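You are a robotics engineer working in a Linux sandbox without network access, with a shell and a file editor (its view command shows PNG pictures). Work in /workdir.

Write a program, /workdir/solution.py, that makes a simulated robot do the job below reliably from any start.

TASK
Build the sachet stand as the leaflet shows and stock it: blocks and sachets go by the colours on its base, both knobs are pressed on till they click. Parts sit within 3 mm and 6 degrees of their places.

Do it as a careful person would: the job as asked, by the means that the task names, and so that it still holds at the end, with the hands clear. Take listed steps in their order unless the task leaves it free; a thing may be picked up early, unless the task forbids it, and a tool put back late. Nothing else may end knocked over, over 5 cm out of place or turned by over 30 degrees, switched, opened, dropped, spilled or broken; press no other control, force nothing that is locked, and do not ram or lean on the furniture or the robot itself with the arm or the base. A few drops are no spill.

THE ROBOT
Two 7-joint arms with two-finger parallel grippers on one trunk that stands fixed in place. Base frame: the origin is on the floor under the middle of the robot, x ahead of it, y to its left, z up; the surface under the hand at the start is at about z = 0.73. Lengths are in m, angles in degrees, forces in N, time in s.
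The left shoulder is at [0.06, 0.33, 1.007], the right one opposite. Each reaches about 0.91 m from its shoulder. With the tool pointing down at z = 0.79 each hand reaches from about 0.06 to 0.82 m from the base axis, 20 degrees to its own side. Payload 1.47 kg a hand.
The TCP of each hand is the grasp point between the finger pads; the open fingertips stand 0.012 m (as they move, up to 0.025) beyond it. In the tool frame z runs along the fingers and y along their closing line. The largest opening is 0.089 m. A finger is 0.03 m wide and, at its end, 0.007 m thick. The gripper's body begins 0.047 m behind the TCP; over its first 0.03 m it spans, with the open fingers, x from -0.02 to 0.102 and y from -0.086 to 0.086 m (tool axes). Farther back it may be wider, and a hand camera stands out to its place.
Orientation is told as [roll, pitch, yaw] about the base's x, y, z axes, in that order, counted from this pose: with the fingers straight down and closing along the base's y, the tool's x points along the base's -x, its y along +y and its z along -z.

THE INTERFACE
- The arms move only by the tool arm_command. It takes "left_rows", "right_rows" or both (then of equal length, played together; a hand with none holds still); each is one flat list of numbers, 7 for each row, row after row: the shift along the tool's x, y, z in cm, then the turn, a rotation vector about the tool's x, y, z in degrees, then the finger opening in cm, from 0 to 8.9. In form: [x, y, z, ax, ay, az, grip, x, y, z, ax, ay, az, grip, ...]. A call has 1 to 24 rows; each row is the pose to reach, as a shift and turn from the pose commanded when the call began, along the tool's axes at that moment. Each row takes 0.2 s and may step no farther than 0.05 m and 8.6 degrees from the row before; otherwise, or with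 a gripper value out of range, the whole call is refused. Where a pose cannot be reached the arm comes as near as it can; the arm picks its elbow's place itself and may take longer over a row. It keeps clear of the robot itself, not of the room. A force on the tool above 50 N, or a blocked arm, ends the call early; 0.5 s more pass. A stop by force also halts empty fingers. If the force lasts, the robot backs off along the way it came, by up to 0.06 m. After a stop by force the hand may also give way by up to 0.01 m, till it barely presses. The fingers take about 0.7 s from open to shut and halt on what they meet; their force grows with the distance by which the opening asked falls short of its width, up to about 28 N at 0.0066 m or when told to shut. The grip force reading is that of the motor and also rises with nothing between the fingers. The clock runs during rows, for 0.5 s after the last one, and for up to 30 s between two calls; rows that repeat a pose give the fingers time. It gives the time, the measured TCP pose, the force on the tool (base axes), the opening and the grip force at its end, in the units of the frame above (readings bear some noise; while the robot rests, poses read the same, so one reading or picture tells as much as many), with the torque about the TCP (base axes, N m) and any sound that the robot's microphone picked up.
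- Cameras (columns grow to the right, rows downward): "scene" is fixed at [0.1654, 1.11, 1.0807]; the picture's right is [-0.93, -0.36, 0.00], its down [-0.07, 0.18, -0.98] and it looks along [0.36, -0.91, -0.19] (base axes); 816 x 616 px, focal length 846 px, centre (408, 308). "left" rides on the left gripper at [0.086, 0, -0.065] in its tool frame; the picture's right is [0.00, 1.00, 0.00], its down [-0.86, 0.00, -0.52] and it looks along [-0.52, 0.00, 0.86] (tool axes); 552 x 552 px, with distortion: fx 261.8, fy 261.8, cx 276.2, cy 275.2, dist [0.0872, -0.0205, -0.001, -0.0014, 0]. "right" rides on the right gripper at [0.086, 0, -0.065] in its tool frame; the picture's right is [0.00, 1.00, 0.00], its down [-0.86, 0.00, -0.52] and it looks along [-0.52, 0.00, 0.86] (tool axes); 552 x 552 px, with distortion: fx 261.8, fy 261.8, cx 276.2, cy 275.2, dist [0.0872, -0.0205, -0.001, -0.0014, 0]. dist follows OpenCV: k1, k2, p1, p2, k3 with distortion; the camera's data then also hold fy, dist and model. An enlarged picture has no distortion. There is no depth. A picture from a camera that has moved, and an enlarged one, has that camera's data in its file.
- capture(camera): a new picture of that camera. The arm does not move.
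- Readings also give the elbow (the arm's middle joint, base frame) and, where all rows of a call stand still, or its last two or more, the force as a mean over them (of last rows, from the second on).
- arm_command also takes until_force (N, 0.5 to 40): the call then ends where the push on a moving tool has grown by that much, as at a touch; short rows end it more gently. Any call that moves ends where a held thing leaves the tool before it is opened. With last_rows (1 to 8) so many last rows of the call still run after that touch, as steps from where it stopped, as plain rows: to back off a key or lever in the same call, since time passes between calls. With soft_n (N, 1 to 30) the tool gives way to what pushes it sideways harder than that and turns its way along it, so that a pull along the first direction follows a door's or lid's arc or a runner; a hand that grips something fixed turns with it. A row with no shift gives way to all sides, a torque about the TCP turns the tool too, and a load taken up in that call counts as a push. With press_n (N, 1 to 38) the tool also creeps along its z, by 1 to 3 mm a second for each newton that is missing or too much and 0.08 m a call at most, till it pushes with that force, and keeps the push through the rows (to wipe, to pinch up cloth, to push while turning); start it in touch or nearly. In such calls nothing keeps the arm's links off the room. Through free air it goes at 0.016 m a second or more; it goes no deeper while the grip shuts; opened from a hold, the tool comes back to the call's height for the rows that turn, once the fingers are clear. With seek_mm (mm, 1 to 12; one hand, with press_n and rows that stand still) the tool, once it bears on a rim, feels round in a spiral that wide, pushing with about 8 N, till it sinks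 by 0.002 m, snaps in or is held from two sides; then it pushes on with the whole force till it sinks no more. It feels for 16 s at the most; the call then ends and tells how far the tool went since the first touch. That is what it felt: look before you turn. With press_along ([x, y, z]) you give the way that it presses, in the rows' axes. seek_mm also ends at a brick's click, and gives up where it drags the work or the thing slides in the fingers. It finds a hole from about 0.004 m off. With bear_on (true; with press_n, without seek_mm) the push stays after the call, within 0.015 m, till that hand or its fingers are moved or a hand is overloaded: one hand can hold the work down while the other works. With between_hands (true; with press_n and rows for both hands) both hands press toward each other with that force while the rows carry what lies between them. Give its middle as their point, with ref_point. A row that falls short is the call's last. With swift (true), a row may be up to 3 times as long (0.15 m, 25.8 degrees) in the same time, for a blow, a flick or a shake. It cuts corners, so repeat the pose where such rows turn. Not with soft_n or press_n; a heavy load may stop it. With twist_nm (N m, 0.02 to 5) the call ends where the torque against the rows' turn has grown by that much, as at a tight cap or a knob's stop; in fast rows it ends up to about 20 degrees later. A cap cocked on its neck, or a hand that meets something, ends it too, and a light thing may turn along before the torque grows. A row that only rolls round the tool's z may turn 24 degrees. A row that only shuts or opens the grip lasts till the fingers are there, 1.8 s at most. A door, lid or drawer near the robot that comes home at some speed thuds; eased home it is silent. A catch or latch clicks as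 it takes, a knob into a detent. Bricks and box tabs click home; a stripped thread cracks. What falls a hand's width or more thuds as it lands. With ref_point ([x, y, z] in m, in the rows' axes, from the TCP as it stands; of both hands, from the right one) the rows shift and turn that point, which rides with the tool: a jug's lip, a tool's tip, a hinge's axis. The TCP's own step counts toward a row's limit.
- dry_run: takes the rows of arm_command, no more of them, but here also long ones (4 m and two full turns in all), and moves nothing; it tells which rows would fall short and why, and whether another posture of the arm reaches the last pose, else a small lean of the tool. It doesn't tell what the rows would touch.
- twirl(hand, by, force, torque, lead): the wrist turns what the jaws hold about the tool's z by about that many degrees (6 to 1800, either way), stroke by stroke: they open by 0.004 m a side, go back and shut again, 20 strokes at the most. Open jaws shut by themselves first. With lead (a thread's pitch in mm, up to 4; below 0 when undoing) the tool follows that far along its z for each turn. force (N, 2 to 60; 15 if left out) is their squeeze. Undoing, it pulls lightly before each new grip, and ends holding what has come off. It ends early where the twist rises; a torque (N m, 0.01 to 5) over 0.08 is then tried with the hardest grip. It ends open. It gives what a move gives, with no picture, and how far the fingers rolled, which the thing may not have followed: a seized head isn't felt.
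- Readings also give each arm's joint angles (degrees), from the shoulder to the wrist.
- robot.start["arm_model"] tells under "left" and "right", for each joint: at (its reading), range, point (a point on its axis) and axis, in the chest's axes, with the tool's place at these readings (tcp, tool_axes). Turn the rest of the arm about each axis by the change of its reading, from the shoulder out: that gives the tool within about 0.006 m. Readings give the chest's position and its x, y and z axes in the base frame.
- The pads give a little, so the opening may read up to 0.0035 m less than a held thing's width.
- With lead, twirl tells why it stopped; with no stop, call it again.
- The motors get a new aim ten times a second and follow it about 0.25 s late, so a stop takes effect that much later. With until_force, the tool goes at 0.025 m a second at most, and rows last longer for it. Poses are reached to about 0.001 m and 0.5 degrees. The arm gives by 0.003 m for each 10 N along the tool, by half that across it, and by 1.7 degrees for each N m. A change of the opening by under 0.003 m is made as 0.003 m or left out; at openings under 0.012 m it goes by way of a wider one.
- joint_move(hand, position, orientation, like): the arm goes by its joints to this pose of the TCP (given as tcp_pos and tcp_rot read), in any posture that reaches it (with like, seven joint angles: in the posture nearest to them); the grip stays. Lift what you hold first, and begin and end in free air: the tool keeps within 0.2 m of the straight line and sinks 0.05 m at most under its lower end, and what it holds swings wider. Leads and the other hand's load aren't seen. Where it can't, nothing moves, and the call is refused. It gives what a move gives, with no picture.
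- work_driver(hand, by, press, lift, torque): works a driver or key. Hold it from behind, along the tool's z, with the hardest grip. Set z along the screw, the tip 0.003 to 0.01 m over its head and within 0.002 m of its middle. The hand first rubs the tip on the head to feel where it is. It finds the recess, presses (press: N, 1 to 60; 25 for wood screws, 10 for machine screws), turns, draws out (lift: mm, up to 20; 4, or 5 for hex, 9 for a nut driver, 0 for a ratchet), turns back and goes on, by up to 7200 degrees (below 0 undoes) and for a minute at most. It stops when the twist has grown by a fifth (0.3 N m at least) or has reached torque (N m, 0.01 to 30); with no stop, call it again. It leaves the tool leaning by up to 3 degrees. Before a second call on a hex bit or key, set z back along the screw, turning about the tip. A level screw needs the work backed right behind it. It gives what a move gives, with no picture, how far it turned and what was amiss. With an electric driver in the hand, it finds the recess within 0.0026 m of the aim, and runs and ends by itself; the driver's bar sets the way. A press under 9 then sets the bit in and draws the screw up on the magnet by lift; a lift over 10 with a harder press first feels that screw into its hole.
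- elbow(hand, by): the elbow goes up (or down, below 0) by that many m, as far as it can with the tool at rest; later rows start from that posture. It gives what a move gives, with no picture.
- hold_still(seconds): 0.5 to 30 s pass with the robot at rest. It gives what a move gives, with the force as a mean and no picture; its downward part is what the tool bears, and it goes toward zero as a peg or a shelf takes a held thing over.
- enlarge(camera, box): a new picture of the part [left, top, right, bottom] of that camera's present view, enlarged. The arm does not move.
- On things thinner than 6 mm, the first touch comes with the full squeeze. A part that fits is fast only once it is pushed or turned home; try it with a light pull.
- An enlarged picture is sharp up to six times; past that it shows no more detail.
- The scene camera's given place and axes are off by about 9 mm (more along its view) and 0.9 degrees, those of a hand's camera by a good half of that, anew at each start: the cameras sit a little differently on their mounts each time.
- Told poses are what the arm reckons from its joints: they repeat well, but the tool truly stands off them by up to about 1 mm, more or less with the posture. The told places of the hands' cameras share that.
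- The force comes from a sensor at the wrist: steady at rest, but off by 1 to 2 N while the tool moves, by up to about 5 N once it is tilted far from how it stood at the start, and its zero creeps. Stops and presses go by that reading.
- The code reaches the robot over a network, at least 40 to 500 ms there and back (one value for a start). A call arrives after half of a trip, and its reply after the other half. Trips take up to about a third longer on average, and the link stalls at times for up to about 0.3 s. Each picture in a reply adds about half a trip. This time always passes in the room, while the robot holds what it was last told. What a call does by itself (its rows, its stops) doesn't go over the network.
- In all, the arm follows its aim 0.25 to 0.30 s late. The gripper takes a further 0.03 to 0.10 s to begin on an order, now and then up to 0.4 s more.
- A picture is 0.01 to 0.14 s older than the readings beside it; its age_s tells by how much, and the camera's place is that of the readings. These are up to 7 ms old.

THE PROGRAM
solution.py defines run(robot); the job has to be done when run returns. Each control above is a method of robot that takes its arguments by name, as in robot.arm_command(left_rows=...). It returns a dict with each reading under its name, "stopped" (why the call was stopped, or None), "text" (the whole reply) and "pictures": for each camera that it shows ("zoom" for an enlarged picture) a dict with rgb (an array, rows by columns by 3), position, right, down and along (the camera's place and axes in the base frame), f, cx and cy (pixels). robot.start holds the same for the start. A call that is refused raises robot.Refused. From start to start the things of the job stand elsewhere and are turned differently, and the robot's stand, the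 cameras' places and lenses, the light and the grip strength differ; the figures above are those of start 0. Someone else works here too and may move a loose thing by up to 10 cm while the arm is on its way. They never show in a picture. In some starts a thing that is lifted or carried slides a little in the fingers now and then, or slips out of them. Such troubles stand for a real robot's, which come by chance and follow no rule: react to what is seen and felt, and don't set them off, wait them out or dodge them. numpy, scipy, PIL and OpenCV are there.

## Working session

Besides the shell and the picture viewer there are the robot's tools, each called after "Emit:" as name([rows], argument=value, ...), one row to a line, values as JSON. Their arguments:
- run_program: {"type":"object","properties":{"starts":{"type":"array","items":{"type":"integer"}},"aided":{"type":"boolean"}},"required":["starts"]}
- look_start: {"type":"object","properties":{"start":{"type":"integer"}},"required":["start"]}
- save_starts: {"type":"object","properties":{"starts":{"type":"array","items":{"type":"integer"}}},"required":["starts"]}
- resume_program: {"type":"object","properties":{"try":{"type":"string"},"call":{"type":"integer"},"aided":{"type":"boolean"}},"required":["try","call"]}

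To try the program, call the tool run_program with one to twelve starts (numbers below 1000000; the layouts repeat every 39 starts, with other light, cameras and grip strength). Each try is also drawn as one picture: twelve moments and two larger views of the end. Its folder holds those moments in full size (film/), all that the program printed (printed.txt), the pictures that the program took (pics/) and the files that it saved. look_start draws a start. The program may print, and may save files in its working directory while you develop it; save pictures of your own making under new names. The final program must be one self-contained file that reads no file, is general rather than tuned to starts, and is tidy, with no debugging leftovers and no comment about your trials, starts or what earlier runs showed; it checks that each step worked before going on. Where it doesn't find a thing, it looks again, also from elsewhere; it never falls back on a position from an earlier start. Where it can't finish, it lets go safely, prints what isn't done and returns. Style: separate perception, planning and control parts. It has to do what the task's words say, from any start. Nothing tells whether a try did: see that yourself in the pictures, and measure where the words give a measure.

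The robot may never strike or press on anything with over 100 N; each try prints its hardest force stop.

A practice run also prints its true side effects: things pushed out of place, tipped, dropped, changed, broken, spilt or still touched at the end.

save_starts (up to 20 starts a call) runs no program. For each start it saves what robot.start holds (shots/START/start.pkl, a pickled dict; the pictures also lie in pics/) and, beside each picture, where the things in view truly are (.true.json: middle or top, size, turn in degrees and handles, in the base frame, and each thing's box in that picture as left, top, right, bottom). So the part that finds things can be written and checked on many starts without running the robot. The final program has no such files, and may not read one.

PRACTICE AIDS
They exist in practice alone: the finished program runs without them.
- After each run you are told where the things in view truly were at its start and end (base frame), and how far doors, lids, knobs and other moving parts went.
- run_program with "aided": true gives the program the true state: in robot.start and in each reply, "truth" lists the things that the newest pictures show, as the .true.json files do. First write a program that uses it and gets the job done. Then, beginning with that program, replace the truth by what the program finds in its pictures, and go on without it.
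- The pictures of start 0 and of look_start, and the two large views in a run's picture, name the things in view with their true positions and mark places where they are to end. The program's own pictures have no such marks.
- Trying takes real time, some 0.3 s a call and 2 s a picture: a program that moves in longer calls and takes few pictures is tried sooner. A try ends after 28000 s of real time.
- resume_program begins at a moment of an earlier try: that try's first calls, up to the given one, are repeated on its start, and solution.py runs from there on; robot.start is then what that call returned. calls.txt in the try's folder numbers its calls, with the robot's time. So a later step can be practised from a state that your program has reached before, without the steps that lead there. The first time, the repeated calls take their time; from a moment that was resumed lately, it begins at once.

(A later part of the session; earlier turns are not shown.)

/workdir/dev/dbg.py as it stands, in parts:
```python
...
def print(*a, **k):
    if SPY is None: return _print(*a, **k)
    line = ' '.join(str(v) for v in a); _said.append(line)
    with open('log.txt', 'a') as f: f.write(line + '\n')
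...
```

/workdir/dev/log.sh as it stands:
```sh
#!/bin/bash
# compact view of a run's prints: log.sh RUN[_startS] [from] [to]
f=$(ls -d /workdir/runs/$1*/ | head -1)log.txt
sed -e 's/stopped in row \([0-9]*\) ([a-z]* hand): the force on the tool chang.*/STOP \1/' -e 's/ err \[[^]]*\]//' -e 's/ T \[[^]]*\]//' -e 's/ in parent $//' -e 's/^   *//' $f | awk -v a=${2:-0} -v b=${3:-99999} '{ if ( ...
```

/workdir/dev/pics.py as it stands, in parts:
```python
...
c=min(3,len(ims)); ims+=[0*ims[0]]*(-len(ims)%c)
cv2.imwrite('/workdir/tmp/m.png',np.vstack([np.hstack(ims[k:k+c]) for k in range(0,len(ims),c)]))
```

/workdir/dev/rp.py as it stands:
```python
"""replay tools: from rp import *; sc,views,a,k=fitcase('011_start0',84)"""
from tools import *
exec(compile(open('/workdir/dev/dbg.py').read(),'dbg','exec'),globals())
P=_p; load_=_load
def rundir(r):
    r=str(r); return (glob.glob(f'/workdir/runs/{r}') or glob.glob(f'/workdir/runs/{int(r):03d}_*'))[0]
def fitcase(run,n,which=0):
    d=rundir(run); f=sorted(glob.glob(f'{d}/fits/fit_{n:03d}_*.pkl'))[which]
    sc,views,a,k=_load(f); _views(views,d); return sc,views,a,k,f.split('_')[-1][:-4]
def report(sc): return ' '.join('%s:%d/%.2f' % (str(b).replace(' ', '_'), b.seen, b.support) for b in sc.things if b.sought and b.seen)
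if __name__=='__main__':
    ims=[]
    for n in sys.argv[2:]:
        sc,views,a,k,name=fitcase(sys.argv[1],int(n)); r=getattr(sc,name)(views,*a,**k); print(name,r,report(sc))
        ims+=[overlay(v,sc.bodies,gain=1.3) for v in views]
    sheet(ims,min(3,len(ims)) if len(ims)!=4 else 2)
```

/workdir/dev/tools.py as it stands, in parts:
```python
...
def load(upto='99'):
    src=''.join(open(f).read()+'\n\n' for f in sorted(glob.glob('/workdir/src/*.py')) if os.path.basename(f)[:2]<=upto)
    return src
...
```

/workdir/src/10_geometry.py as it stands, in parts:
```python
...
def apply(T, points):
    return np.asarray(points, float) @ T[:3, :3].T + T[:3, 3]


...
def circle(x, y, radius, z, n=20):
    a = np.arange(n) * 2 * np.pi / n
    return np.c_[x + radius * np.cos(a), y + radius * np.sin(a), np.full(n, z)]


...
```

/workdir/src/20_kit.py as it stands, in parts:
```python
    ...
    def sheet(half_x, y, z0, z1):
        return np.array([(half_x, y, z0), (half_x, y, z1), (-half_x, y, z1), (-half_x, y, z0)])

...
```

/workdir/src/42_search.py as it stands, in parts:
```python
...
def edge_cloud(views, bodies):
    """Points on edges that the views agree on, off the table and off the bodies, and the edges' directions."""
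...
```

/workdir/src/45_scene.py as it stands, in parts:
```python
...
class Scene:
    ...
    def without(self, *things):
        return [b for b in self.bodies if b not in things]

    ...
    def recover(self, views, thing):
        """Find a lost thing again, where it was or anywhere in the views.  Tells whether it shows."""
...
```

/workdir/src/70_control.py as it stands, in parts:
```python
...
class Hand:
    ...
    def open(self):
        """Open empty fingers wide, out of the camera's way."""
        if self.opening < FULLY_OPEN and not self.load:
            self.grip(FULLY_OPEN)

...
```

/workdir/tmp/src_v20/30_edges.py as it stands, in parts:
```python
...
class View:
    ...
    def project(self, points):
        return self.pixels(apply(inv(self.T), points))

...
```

Emit:
run_program(starts=[0,4], aided=true)

```text
start 0: the program ran to its end; ended at 654 s after 432 calls; force stops 0; side effects: none; picture: runs/021_start0/film.png
truly, at the start (base frame, m): stand base middle [0.587, 0.039, 0.738], turned -83.0 degrees; end board middle [0.527, 0.272, 0.816], turned 0.0 degrees; side rail middle [0.595, 0.348, 0.755], turned 0.0 degrees; end board middle [0.663, 0.272, 0.816], turned 0.0 degrees; side rail middle [0.595, 0.31, 0.755], turned 0.0 degrees; top bar middle [0.459, 0.063, 0.736], turned -82.0 degrees; drinks sign middle [0.595, 0.234, 0.758], turned 0.0 degrees; sachet block middle [0.716, -0.056, 0.748], turned 6.0 degrees; lime sachet middle [0.58, -0.235, 0.775], turned -90.0 degrees; lime sachet middle [0.682, -0.235, 0.775], turned -90.0 degrees; sachet block middle [0.455, -0.145, 0.748], turned -12.0 degrees; cherry sachet middle [0.509, -0.235, 0.775], turned -90.0 degrees; cherry sachet middle [0.611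, -0.235, 0.775], turned -90.0 degrees; sachet block middle [0.644, -0.151, 0.748], turned -3.0 degrees; plum sachet middle [0.543, -0.235, 0.775], turned -90.0 degrees; plum sachet middle [0.645, -0.235, 0.775], turned -90.0 degrees
truly, at the end (base frame, m): stand base middle [0.587, 0.039, 0.738], turned -82.0 degrees; end board middle [0.527, 0.272, 0.816], turned 0.0 degrees; side rail middle [0.595, 0.348, 0.755], turned 0.0 degrees; end board middle [0.663, 0.272, 0.816], turned 0.0 degrees; side rail middle [0.595, 0.31, 0.755], turned 0.0 degrees; top bar middle [0.459, 0.063, 0.736], turned -82.0 degrees; drinks sign middle [0.595, 0.234, 0.758], turned 0.0 degrees; sachet block middle [0.578, 0.105, 0.759], turned 8.0 degrees; lime sachet middle [0.58, -0.235, 0.775], turned -90.0 degrees; lime sachet middle [0.682, -0.235, 0.775], turned -90.0 degrees; sachet block middle [0.586, 0.039, 0.759], turned -173.0 degrees; cherry sachet middle [0.509, -0.235, 0.775], turned -90.0 degrees; cherry sachet middle [0.611, -0.235, 0.775], turned -90.0 degrees; sachet block middle [0.596, -0.027, 0.759], turned 7.0 degrees; plum sachet middle [0.544, -0.235, 0.775], turned -90.0 degrees; plum sachet middle [0.645, -0.235, 0.775], turned -90.0 degrees
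the blue block was dropped for practice; the red block was dropped for practice; the green block was dropped for practice; the blue sachet was dropped for practice; the blue sachet was not between the fingers; REFUSED joint_move it found no way there; nothing moved; the blue sachet was not between the fingers; the blue sachet was not between the fingers; Stopped: the blue sachet is not to be found.  Not done: blue sachet, blue sachet, red sachet, red sachet, gree; END calls 431 sim 654.0 real 398 waiting 256 | fitted 3

start 4: the program ran to its end; ended at 1666 s after 1135 calls; force stops 0; side effects: none; picture: runs/021_start4/film.png
truly, at the start (base frame, m): stand base middle [0.562, -0.041, 0.738], turned -90.0 degrees; end board middle [0.477, 0.172, 0.816], turned 0.0 degrees; side rail middle [0.545, 0.248, 0.755], turned 0.0 degrees; end board middle [0.613, 0.172, 0.816], turned 0.0 degrees; side rail middle [0.545, 0.21, 0.755], turned 0.0 degrees; top bar middle [0.413, -0.015, 0.736], turned -65.0 degrees; drinks sign middle [0.545, 0.134, 0.758], turned 0.0 degrees; sachet block middle [0.714, -0.255, 0.748], turned -31.0 degrees; lime sachet middle [0.53, -0.335, 0.775], turned -90.0 degrees; lime sachet middle [0.632, -0.335, 0.775], turned -90.0 degrees; sachet block middle [0.418, -0.245, 0.748], turned -160.0 degrees; cherry sachet middle [0.459, -0.335, 0.775], turned -90.0 degrees; cherry sachet middle [0.561, -0.335, 0.775], turned -90.0 degrees; sachet block middle [0.601, -0.23, 0.748], turned -17.0 degrees; plum sachet middle [0.493, -0.335, 0.775], turned -90.0 degrees; plum sachet middle [0.595, -0.335, 0.775], turned -90.0 degrees
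truly, at the end (base frame, m): stand base middle [0.562, -0.041, 0.738], turned -90.0 degrees; end board middle [0.477, 0.172, 0.816], turned 0.0 degrees; side rail middle [0.545, 0.248, 0.755], turned 0.0 degrees; end board middle [0.613, 0.172, 0.816], turned 0.0 degrees; side rail middle [0.545, 0.21, 0.755], turned 0.0 degrees; top bar middle [0.413, -0.015, 0.736], turned -65.0 degrees; drinks sign middle [0.545, 0.134, 0.758], turned 0.0 degrees; sachet block middle [0.562, 0.025, 0.759], turned -180.0 degrees; lime sachet middle [0.53, -0.335, 0.775], turned -90.0 degrees; lime sachet middle [0.632, -0.335, 0.775], turned -90.0 degrees; sachet block middle [0.562, -0.041, 0.759], turned 1.0 degrees; cherry sachet middle [0.459, -0.335, 0.775], turned -90.0 degrees; cherry sachet middle [0.561, -0.335, 0.775], turned -90.0 degrees; sachet block middle [0.563, -0.106, 0.759], turned 0.0 degrees; plum sachet middle [0.492, -0.324, 0.785], turned -81.0 degrees; plum sachet middle [0.594, -0.336, 0.775], turned -90.0 degrees
y; the blue sachet is not where it was; the blue sachet was not between the fingers; the blue sachet is not where it was; the blue sachet was not between the fingers; the blue sachet is not where it was; the blue sachet is not where it was; the blue sachet was not between the fingers; the blue sachet is not where it was; the blue sachet was not between the fingers; the blue sachet is not where it was; the blue sachet is not where it was; the blue sachet was not between the fingers; the blue sachet is not where it was; the blue sachet was not between the fingers; the blue sachet was not between the fingers; the blue sachet is not where it was; the blue sachet was not between the fingers; the blue sachet was not between the fingers; Stopped: the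 blue sachet will not be fitted.  Not done: blue sachet, blue sachet, red sachet, red sachet, gree; END calls 1135 sim 1665.5 real 1091 waiting 670 | fitted 3
```

```bash
cd /workdir && dev/log.sh 021_start0 30 330 | cut -c1-200 | grep -v "^#.* w 0" | head -120
```

```text
fit_033_calibrate 1.6s base:12234/0.90 True
mounts ['(1.3 -0.6 8.1 | 0.4 -0.1 -0.0)', '(-3.6 1.5 -1.7 | -0.3 -0.0 0.3)'] base (587.0 39.2 730.0 | 0.0 0.0 97.5) play [0.59 0.32 0.4  0.05 0.06 0.04]
fit_033_identify 5.9s rack_of_boards:689/0.65 sign:328/0.72 end_board:798/0.72 end_board:1082/0.79 side_rail:398/0.93 side_rail:471/0.74 (594.9 291.5 729.9 | -0.0 -0.0 0.1)
fit_033_identify 3.3s rack_of_sachets:1354/0.80 sachet:403/0.51 sachet:366/0.57 sachet:313/0.39 sachet:370/0.63 sachet:452/0.71 sachet:484/0.41 (594.8 -233.8 730.2 | -0.0 -0.1 0.1)
fit_033_identify 1.3s red_block:1576/0.90 (454.9 -144.9 729.9 | 0.0 -0.0 167.3)
fit_033_identify 1.4s green_block:1570/0.78 (716.0 -56.0 729.9 | 0.0 0.0 5.6)
fit_033_identify 1.4s blue_block:1396/0.88 (644.3 -151.4 729.9 | 0.0 0.0 -2.7)
fit_033_identify 2.6s top_bar:1987/0.79 (459.2 63.2 730.0 | 0.0 -0.0 98.0)
fit_033_identify 0.6s knob:366/0.87 (698.7 126.7 730.0 | 0.0 -0.0 -0.8)
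fit_033_identify 0.5s knob:390/0.85 (718.9 34.6 730.0 | -0.0 -0.0 2.0)
== #33 55s blue block right tilt 0 w74 bite 26 at (0 0 27) z(0.00 0.00 -1.00) open 89 cost 1.0 sites 2 (0.2s)
fit_036_locate 0.1s blue_block:363/1.00 True
at (644.2 -152.1 729.8 | 0.0 -0.0 -2.8)
fit_038_locate 0.0s blue_block:363/1.00 True
at (644.1 -152.2 729.7 | 0.0 -0.0 -2.7)
DROP at (634.2 -126.6 860.1 | 0.0 0.0 -0.9)
the blue block was dropped for practice
-- #43 93s search blue block from [614.41 -77.14 881.04] (0.0s)
fit_062_recover 7.5s blue_block:1770/0.23 True
truth [('sachet block', [639.0, -111.0, 748.0], {'yaw': 10.0, 'tilt': 0, 'foot_top_z': [0.73, 0.766]})] middle [ 639.51 -110.82  748.  ]
at (639.5 -110.8 730.0 | 0.0 -0.0 10.4)
== #62 110s blue block right tilt 0 w52 bite 14 at (0 0 44) z(-0.00 0.00 -1.00) open 70 cost 1.3 sites 2 (0.1s)
fit_064_locate 0.1s blue_block:348/1.00 True
at (638.9 -111.4 729.9 | 0.0 -0.0 10.5)
fit_066_locate 0.0s blue_block:342/1.00 True
at (639.0 -111.6 729.8 | 0.0 -0.1 10.5)
-- #69 127s insert right tilt 0 open/drop (64, 0) cost 0.2 (0.0s)
fit_073_measure 0.7s base:950/0.82 blue_block:861/0.98 True
miss (-0.1 0.6 30.2 | -0.3 -0.2 -0.1) hold (-0.3 -0.2 -0.3 | -0.2 0.1 0.1) drift (-0.1 -0.3 0.0 | 0.0 -0.1 -0.1) (-0.4 0.1 0.2 | 0.0 -0.1 0.1) base (586.7 39.2 730.0 | -0.0 -0.0 97.5)
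fit_078_measure 1.0s base:1055/0.83 blue_block:1122/0.97 True
miss (-0.2 0.0 9.9 | 0.2 -0.0 -0.2) hold (-0.3 -0.2 -0.2 | -0.2 0.0 0.2) drift (-0.2 -0.6 -0.4 | -0.0 -0.1 -0.0) (-0.6 -0.2 0.2 | 0.0 -0.1 0.0) base (586.7 39.1 730.0 | -0.0 -0.0 97.5)
low (0.7 0.2 0.5 | 0.1 -0.1 -0.3)
fit_084_inspect 0.4s base:1000/0.81 blue_block:832/0.97 True
at (596.0 -26.1 741.2 | 0.1 -0.1 7.3) in parent (-65.9 -0.5 11.2 | -0.0 -0.2 -90.2)
fitted: blue block
== #84 140s red block right tilt 0 w74 bite 26 at (0 0 27) z(0.00 0.00 -1.00) open 89 cost 0.9 sites 2 (0.1s)
fit_086_locate 0.1s red_block:363/1.00 True
at (454.8 -145.5 729.6 | -0.0 -0.0 167.5)
fit_088_locate 0.0s red_block:363/1.00 True
at (454.8 -145.8 729.6 | 0.0 -0.1 167.5)
DROP at (471.1 -122.1 810.1 | 0.1 -0.0 170.2)
the red block was dropped for practice
-- #93 156s search red block from [505.08 -76.09 831.06] (0.0s)
fit_110_recover 6.0s red_block:523/0.23 True
truth [('sachet block', [484.0, -134.0, 748.0], {'yaw': 35.0, 'tilt': 0, 'foot_top_z': [0.73, 0.766]})] middle [ 484.61 -133.2   748.  ]
at (484.6 -133.2 730.0 | 0.0 0.0 -144.8)
== #110 171s red block right tilt 10 w74 bite 20 at (0 -3 35) z(0.00 0.17 -0.98) open 89 cost 1.3 sites 2 (0.1s)
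fit_112_locate 0.0s red_block:358/0.98 True
at (484.1 -133.8 729.9 | 0.0 -0.0 -144.9)
fit_114_locate 0.0s red_block:363/0.97 True
at (484.0 -133.8 729.7 | 0.0 -0.0 -144.8)
-- #117 188s insert right tilt 10 open/drop (86, 0) cost 0.4 (0.0s)
fit_122_measure 0.8s base:888/0.82 red_block:970/0.97 blue_block:389/0.98 True
miss (-1.4 0.0 30.3 | -0.3 0.1 -0.4) hold (-0.8 -0.2 -0.5 | 0.1 -0.0 0.3) drift (0.7 -0.2 -0.3 | -0.0 -0.1 -0.0) (-0.8 -0.1 0.0 | 0.0 -0.1 0.0) base (586.8 39.0 730.0 | -0.0 -0.0 97.5)
fit_127_measure 1.0s base:1035/0.83 red_block:1296/0.97 blue_block:459/0.98 True
miss (-0.3 0.4 9.3 | -0.0 0.2 -0.0) hold (-0.7 -0.3 -0.5 | 0.1 -0.0 0.3) drift (0.6 -0.2 -0.2 | 0.1 -0.1 0.0) (-0.9 -0.1 -0.1 | 0.0 -0.0 -0.0) base (586.8 39.1 730.0 | -0.0 -0.0 97.5)
low (0.7 0.6 5.2 | -0.0 0.2 -0.0)
low (0.0 0.8 5.4 | 0.2 0.2 -0.1)
low (0.3 0.2 0.4 | -0.1 0.1 -0.2)
fit_135_inspect 0.4s base:892/0.80 red_block:961/0.98 blue_block:509/0.98 True
at (586.2 39.1 741.1 | -0.3 0.1 7.4) in parent (0.1 0.6 11.1 | -0.1 0.3 -90.1)
fitted: red block
== #135 212s green block right tilt 20 w74 bite 26 at (0 -5 32) z(0.00 0.34 -0.94) open 89 cost 3.9 sites 2 (0.5s)
fit_137_locate 0.0s green_block:294/1.00 True
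at (716.1 -56.2 729.8 | 0.0 0.0 5.7)
fit_139_locate 0.0s green_block:356/0.96 True
at (716.1 -56.3 729.7 | 0.0 0.0 5.7)
DROP at (716.1 -55.8 779.3 | -0.0 0.1 5.5)
the green block was dropped for practice
-- #144 226s search green block from [698.22 -36.08 827.79] (0.0s)
fit_161_recover 7.4s green_block:547/0.87 True
truth [('sachet block', [699.0, -61.0, 748.0], {'yaw': -4.0, 'tilt': 0, 'foot_top_z': [0.73, 0.766]})] middle [699.57 -61.05 748.  ]
at (699.6 -61.0 730.0 | 0.0 -0.0 -3.5)
== #161 241s green block right tilt 15 w74 bite 14 at (0 -7 42) z(0.00 0.26 -0.97) open 89 cost 2.6 sites 2 (0.2s)
fit_163_locate 0.1s green_block:363/1.00 True
at (699.4 -60.8 730.0 | -0.0 0.0 -3.5)
fit_165_locate 0.0s green_block:363/1.00 True
at (699.3 -61.0 730.0 | -0.0 0.0 -3.6)
-- #168 260s insert right tilt 15 open/drop (86, 0) cost 0.5 (0.0s)
fit_172_measure 1.0s base:694/0.81 red_block:379/0.99 green_block:982/0.98 blue_block:182/0.98 True
miss (-1.2 0.8 30.4 | -0.1 0.3 0.2) hold (-1.3 -0.2 -0.2 | -0.1 0.1 -0.1) drift (-0.1 0.4 0.2 | -0.1 0.0 0.1) (-0.6 -0.0 -0.2 | -0.0 -0.1 -0.0) base (587.1 39.5 730.0 | -0.0 -0.0 97.5)
fit_177_measure 1.2s base:724/0.78 red_block:592/0.99 green_block:1208/0.98 blue_block:74/0.97 True
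miss (-0.7 -0.6 9.5 | -0.1 -0.2 0.2) hold (-1.8 0.0 0.2 | -0.1 -0.1 -0.1) drift (0.1 -0.2 -0.4 | 0.0 0.2 0.1) (-0.1 -0.3 -0.6 | -0.1 -0.1 0.1) base (587.5 39.9 730.0 | -0.0 -0.0 97.4)
low (0.9 -0.6 4.7 | -0.1 -0.3 0.2)
low (0.6 0.1 5.0 | 0.1 -0.1 0.2)
low (0.4 0.5 0.2 | -0.1 -0.1 0.2)
fit_185_inspect 0.5s base:708/0.89 red_block:528/1.00 green_block:958/0.99 blue_block:162/0.98 True
at (579.0 105.4 741.0 | -0.1 -0.1 7.7) in parent (66.0 0.5 11.0 | -0.1 -0.0 -89.8)
fitted: green block
== #185 278s blue sachet right tilt 0 w6 bite 28 at (0 0 79) z(-0.00 0.00 -1.00) open 24 cost 0.8 sites 2 (7.6s)
fit_188_locate 0.1s rack_of_sachets:297/0.87 red_sachet:170/0.96 blue_sachet:177/1.00 green_sachet:170/0.97 red_sachet:50/0.60 True
at (543.8 -235.1 734.6 | -1.6 -1.6 90.1) in parent (-51.4 0.2 4.0 | -1.6 -1.6 90.0)
fit_190_locate 0.1s rack_of_sachets:260/0.90 red_sachet:124/0.96 blue_sachet:177/0.96 green_sachet:144/0.97 red_sachet:33/0.97 True
at (543.9 -235.3 735.0 | -1.4 -1.4 89.4) in parent (-51.5 0.1 4.0 | -1.4 -1.4 89.3)
DROP at (542.2 -234.8 788.9 | -0.1 -0.2 89.4)
the blue sachet was dropped for practice
-- #195 303s search blue sachet from [ 546.56 -214.28  848.21] (0.0s)
fit_213_recover 4.4s blue_sachet:1064/0.47 False
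truth [] middle [ 546.56 -214.28  848.21]
at (546.7 -214.2 807.2 | -0.1 -0.2 82.2)
fit_227_recover 3.5s blue_sachet:920/0.43 False
truth [] middle [ 546.56 -214.28  848.21]
at (546.7 -214.2 807.2 | -0.1 -0.2 82.2)
fit_246_recover 4.6s blue_sachet:1184/0.44 True
truth [] middle [835.2  -96.33 770.89]
at (834.0 -137.3 771.8 | -82.5 -47.5 -48.6)
== #246 357s blue sachet right tilt 46 w82 bite 4 at (4 -14 41) z(-0.26 0.97 0.00) open 89 cost 23.7 sites 1 (6.9s)
fit_248_locate 0.1s blue_sachet:271/0.58 True
at (834.3 -141.4 771.9 | -82.4 -47.6 -48.5)
fit_250_locate 0.0s blue_sachet:273/0.55 True
at (834.5 -141.2 772.0 | -82.3 -47.7 -48.3)
the blue sachet was not between the fingers
-- #254 380s search blue sachet from [ 835.36 -100.25  771.05] (0.0s)
fit_269_recover 5.8s blue_sachet:1158/0.40 True
truth [] middle [827.55 -41.75 840.39]
at (825.5 -0.8 842.0 | 72.7 -70.2 71.0)
== #269 393s blue sachet right tilt 61 w82 bite 12 at (5 9 41) z(-0.50 -0.87 -0.00) open 89 cost 15.1 sites 1 (7.4s)
REFUSED joint_move it found no way there; nothing moved
fit_272_locate 0.0s blue_sachet:280/0.53 True
at (832.6 -6.0 842.0 | 72.7 -70.2 71.0)
```

```bash
cd /workdir && cat > dev/cl.py <<'EOF'
"""cl.py RUN CALL : show the edge cloud and the result of recover"""
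from rp import *
def show(run,n,out='tmp/m.png',go=True):
    sc,views,a,k,name=fitcase(run,n); th=a[0]; close=[v for v in views if v.focal[0]>300]
    others=sc.without(th); t=time.time(); pts,ways=edge_cloud(close,others); print(len(close),'views; cloud',len(pts),'%.1fs'%(time.time()-t))
    tr=pickle.load(open(f'{rundir(run)}/fits/truth_{n:03d}.pkl','rb'))
    r=sc.recover(views,th) if go else None; print(r,P(th.world),th.middle,report(sc))
    ims=[]
    for v in close[:5]:
        im=np.clip(v.rgb*1.3,0,255).astype(np.uint8)
        if r:
            for p in v.project(apply(th.world,th.shape.points)): cv2.circle(im,(int(p[0]*8),int(p[1]*8)),6,(0,255,255),-1,cv2.LINE_AA,3)
        ims.append(im)
    im=(close[0].rgb*0.6).astype(np.uint8)
    for p,z in zip(close[0].project(pts),pts[:,2]):
        c=cv2.applyColorMap(np.uint8([[np.clip((z-730)*2.5,0,255)]]),cv2.COLORMAP_JET)[0,0][::-1]
        cv2.circle(im,(int(p[0]*8),int(p[1]*8)),7,[int(x) for x in c],-1,cv2.LINE_AA,3)
    sheet(ims+[im],3,out); return sc,close,th,pts,ways
if __name__=='__main__': show(sys.argv[1],int(sys.argv[2]))
EOF
./py dev/cl.py 021_start0 213
```

```text
5 views; cloud 1680 2.9s
False (546.7 -214.2 807.2 | -0.1 -0.2 82.2) [ 546.56 -214.28  848.21] blue_sachet:1064/0.47
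```

View /workdir/tmp/m.png

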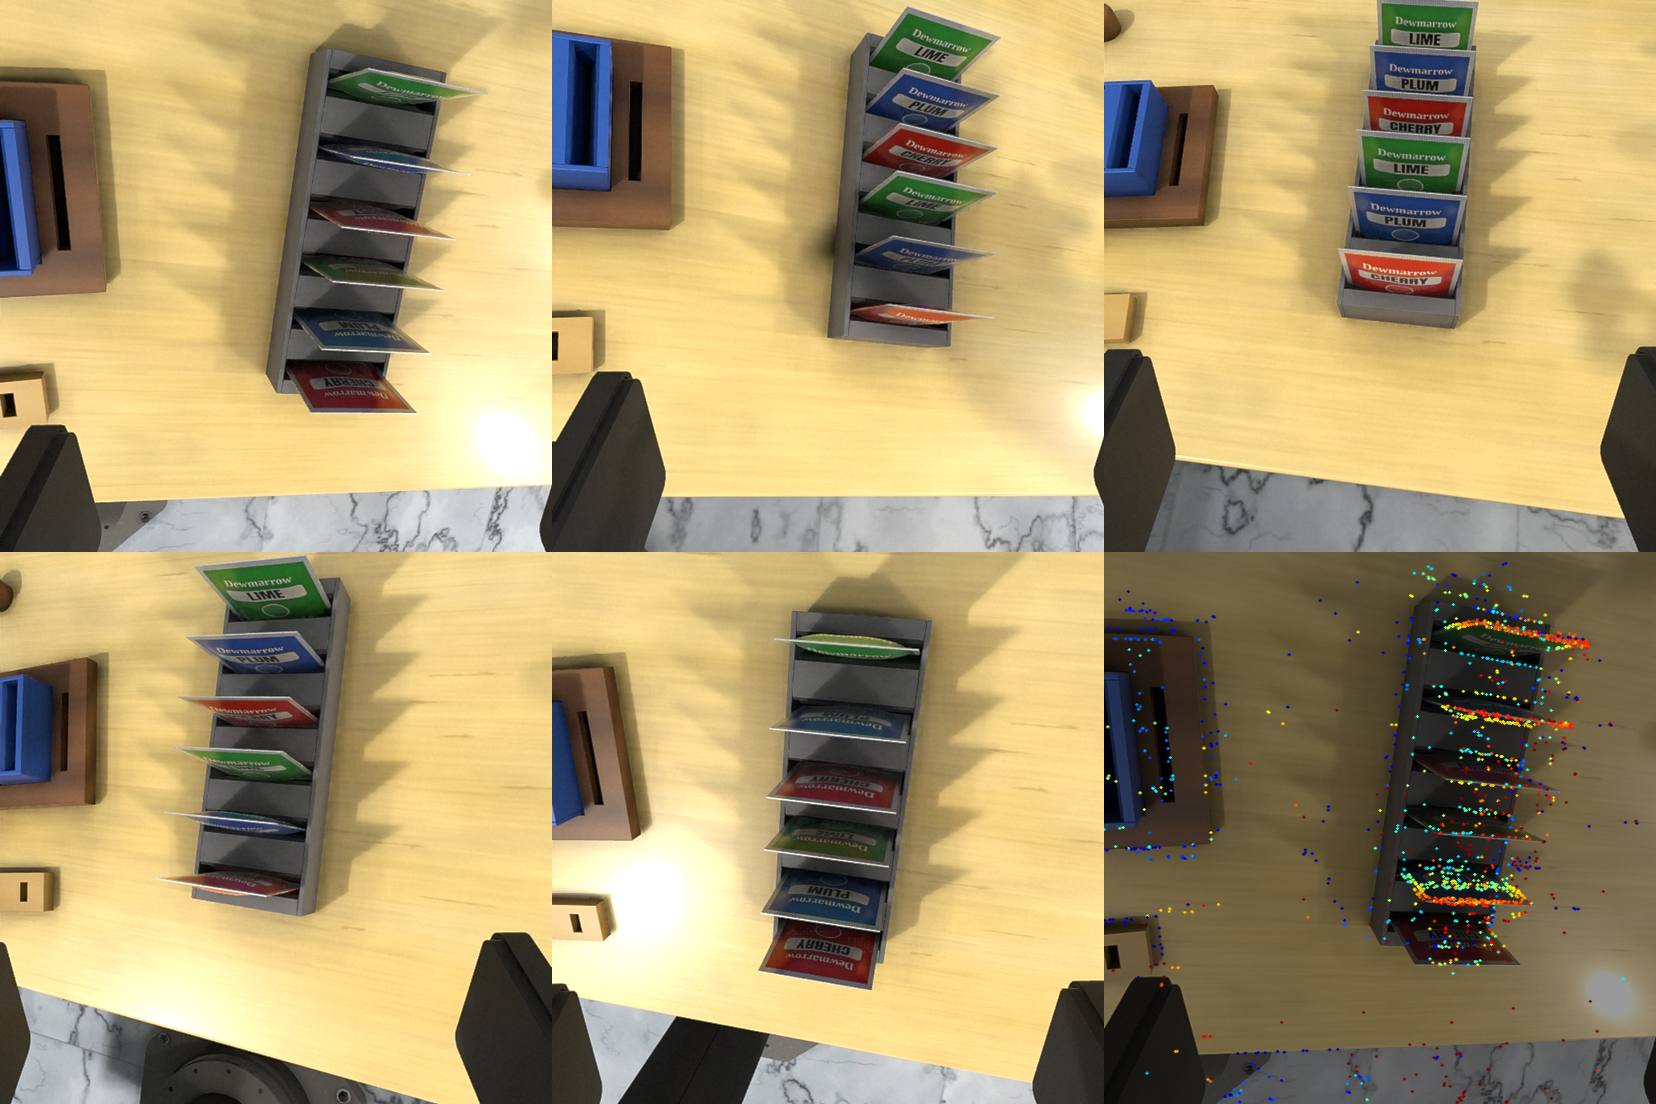

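```bash
cd /workdir && dev/log.sh 021_start4 185 330 | cut -c1-200 | head -70; ls runs/021_start4/fits | grep recover | head -8
```

```text
fit_186_locate 0.1s rack_of_sachets:259/0.82 red_sachet:104/0.99 blue_sachet:177/1.00 green_sachet:146/0.92 red_sachet:33/0.94 True
at (494.6 -334.2 734.8 | -1.7 -1.8 89.9) in parent (-51.3 -0.2 4.0 | -1.7 -1.7 90.0)
#187 299s r [ 491.4 -333.9  813. ] F [-0.1, 0.0, 0.1] w 0.0244  
#189 303s r [ 491.5 -334.2  848.9] F [-0.2, -0.2, 0.1] w 0.0064  
DROP at (491.5 -335.2 826.6 | 0.0 0.3 89.7)
the blue sachet was dropped for practice
-- #191 305s search blue sachet from [ 497.97 -317.12  896.7 ] (0.0s)
fit_206_recover 3.4s blue_sachet:852/0.58 False
truth [] middle [ 497.97 -317.12  896.7 ]
at (498.0 -317.2 855.7 | -0.1 0.1 97.7)
fit_218_recover 3.8s blue_sachet:352/0.66 True
truth [('lime sachet', [530.0, -335.0, 775.0], {'yaw': -90.0, 'tilt': 2, 'foot_top_z': [0.734, 0.816]})] middle [ 532.1  -334.51  762.28]
at (532.1 -293.5 762.6 | 0.5 -127.5 126.6)
== #218 332s blue sachet right tilt 15 w82 bite 12 at (18 -6 41) z(-0.26 0.97 0.00) open 89 cost 10.8 sites 1 (7.3s)
fit_220_locate 0.0s blue_sachet:162/0.56 True
at (531.6 -293.9 762.6 | 0.5 -127.5 126.6)
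fit_222_locate 0.0s blue_sachet:38/0.45 False
at (531.6 -293.9 762.6 | 0.5 -127.5 126.6)
the blue sachet is not where it was
-- #222 348s search blue sachet from [ 531.63 -334.93  762.28] (0.0s)
fit_236_recover 3.9s blue_sachet:768/0.41 True
truth [('lime sachet', [530.0, -335.0, 775.0], {'yaw': -90.0, 'tilt': 2, 'foot_top_z': [0.734, 0.816]})] middle [ 532.26 -334.62  762.97]
at (532.1 -293.6 763.0 | -0.2 127.2 -127.0)
== #236 360s blue sachet right tilt 15 w82 bite 12 at (18 -6 41) z(-0.26 0.97 0.00) open 89 cost 11.5 sites 1 (7.5s)
the right arm has no free way
== #236 360s blue sachet right tilt 15 w82 bite 12 at (18 -6 41) z(-0.26 0.97 0.00) open 89 cost 11.8 sites 1 (7.5s)
fit_238_locate 0.0s blue_sachet:168/0.58 True
at (532.1 -297.4 763.0 | 0.1 127.3 -127.0)
fit_240_locate 0.0s blue_sachet:48/0.33 False
at (532.1 -297.4 763.0 | 0.1 127.3 -127.0)
the blue sachet is not where it was
-- #240 384s search blue sachet from [ 532.13 -338.4   762.96] (0.0s)
fit_254_recover 4.0s blue_sachet:356/0.64 False
truth [('lime sachet', [530.0, -335.0, 775.0], {'yaw': -90.0, 'tilt': 2, 'foot_top_z': [0.734, 0.816]})] middle [ 532.13 -338.4   762.96]
at (532.1 -297.4 763.0 | 0.1 127.3 -127.0)
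fit_268_recover 3.7s blue_sachet:409/0.71 False
truth [('lime sachet', [530.0, -335.0, 775.0], {'yaw': -90.0, 'tilt': 2, 'foot_top_z': [0.734, 0.816]})] middle [ 532.13 -338.4   762.96]
at (532.1 -297.4 763.0 | 0.1 127.3 -127.0)
fit_287_recover 5.7s blue_sachet:1268/0.44 True
truth [] middle [ 811.41 -121.42  771.07]
at (811.5 -80.4 770.9 | 80.2 -47.8 47.8)
== #287 432s blue sachet right tilt 62 w82 bite 2 at (16 12 41) z(0.00 -1.00 0.00) open 89 cost 15.8 sites 1 (7.2s)
fit_291_locate 0.1s blue_sachet:280/0.75 True
at (811.3 -83.7 770.8 | 80.2 -47.9 47.8)
fit_293_locate 0.0s blue_sachet:280/0.66 True
at (811.3 -83.6 770.7 | 80.2 -47.8 47.9)
#294 454s r [ 806.8 -124.7  790.2] F [-1.3, -0.9, -1.3] w 0.0884  
the blue sachet was not between the fingers
-- #297 459s search blue sachet from [ 811.26 -124.56  770.88] (0.0s)
fit_316_recover 6.4s blue_sachet:1466/0.47 False
truth [] middle [ 811.26 -124.56  770.88]
at (811.3 -83.6 770.7 | 80.2 -47.8 47.9)
fit_062_recover.pkl
fit_1013_recover.pkl
fit_1035_recover.pkl
fit_1053_recover.pkl
fit_106_recover.pkl
fit_1075_recover.pkl
fit_1104_recover.pkl
fit_1123_recover.pkl
```

```bash
cd /workdir && ./py dev/cl.py 021_start4 206
```

```text
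4 views; cloud 3684 1.6s
False (498.0 -317.2 855.7 | -0.1 0.1 97.7) [ 497.97 -317.12  896.7 ] blue_sachet:852/0.58
```

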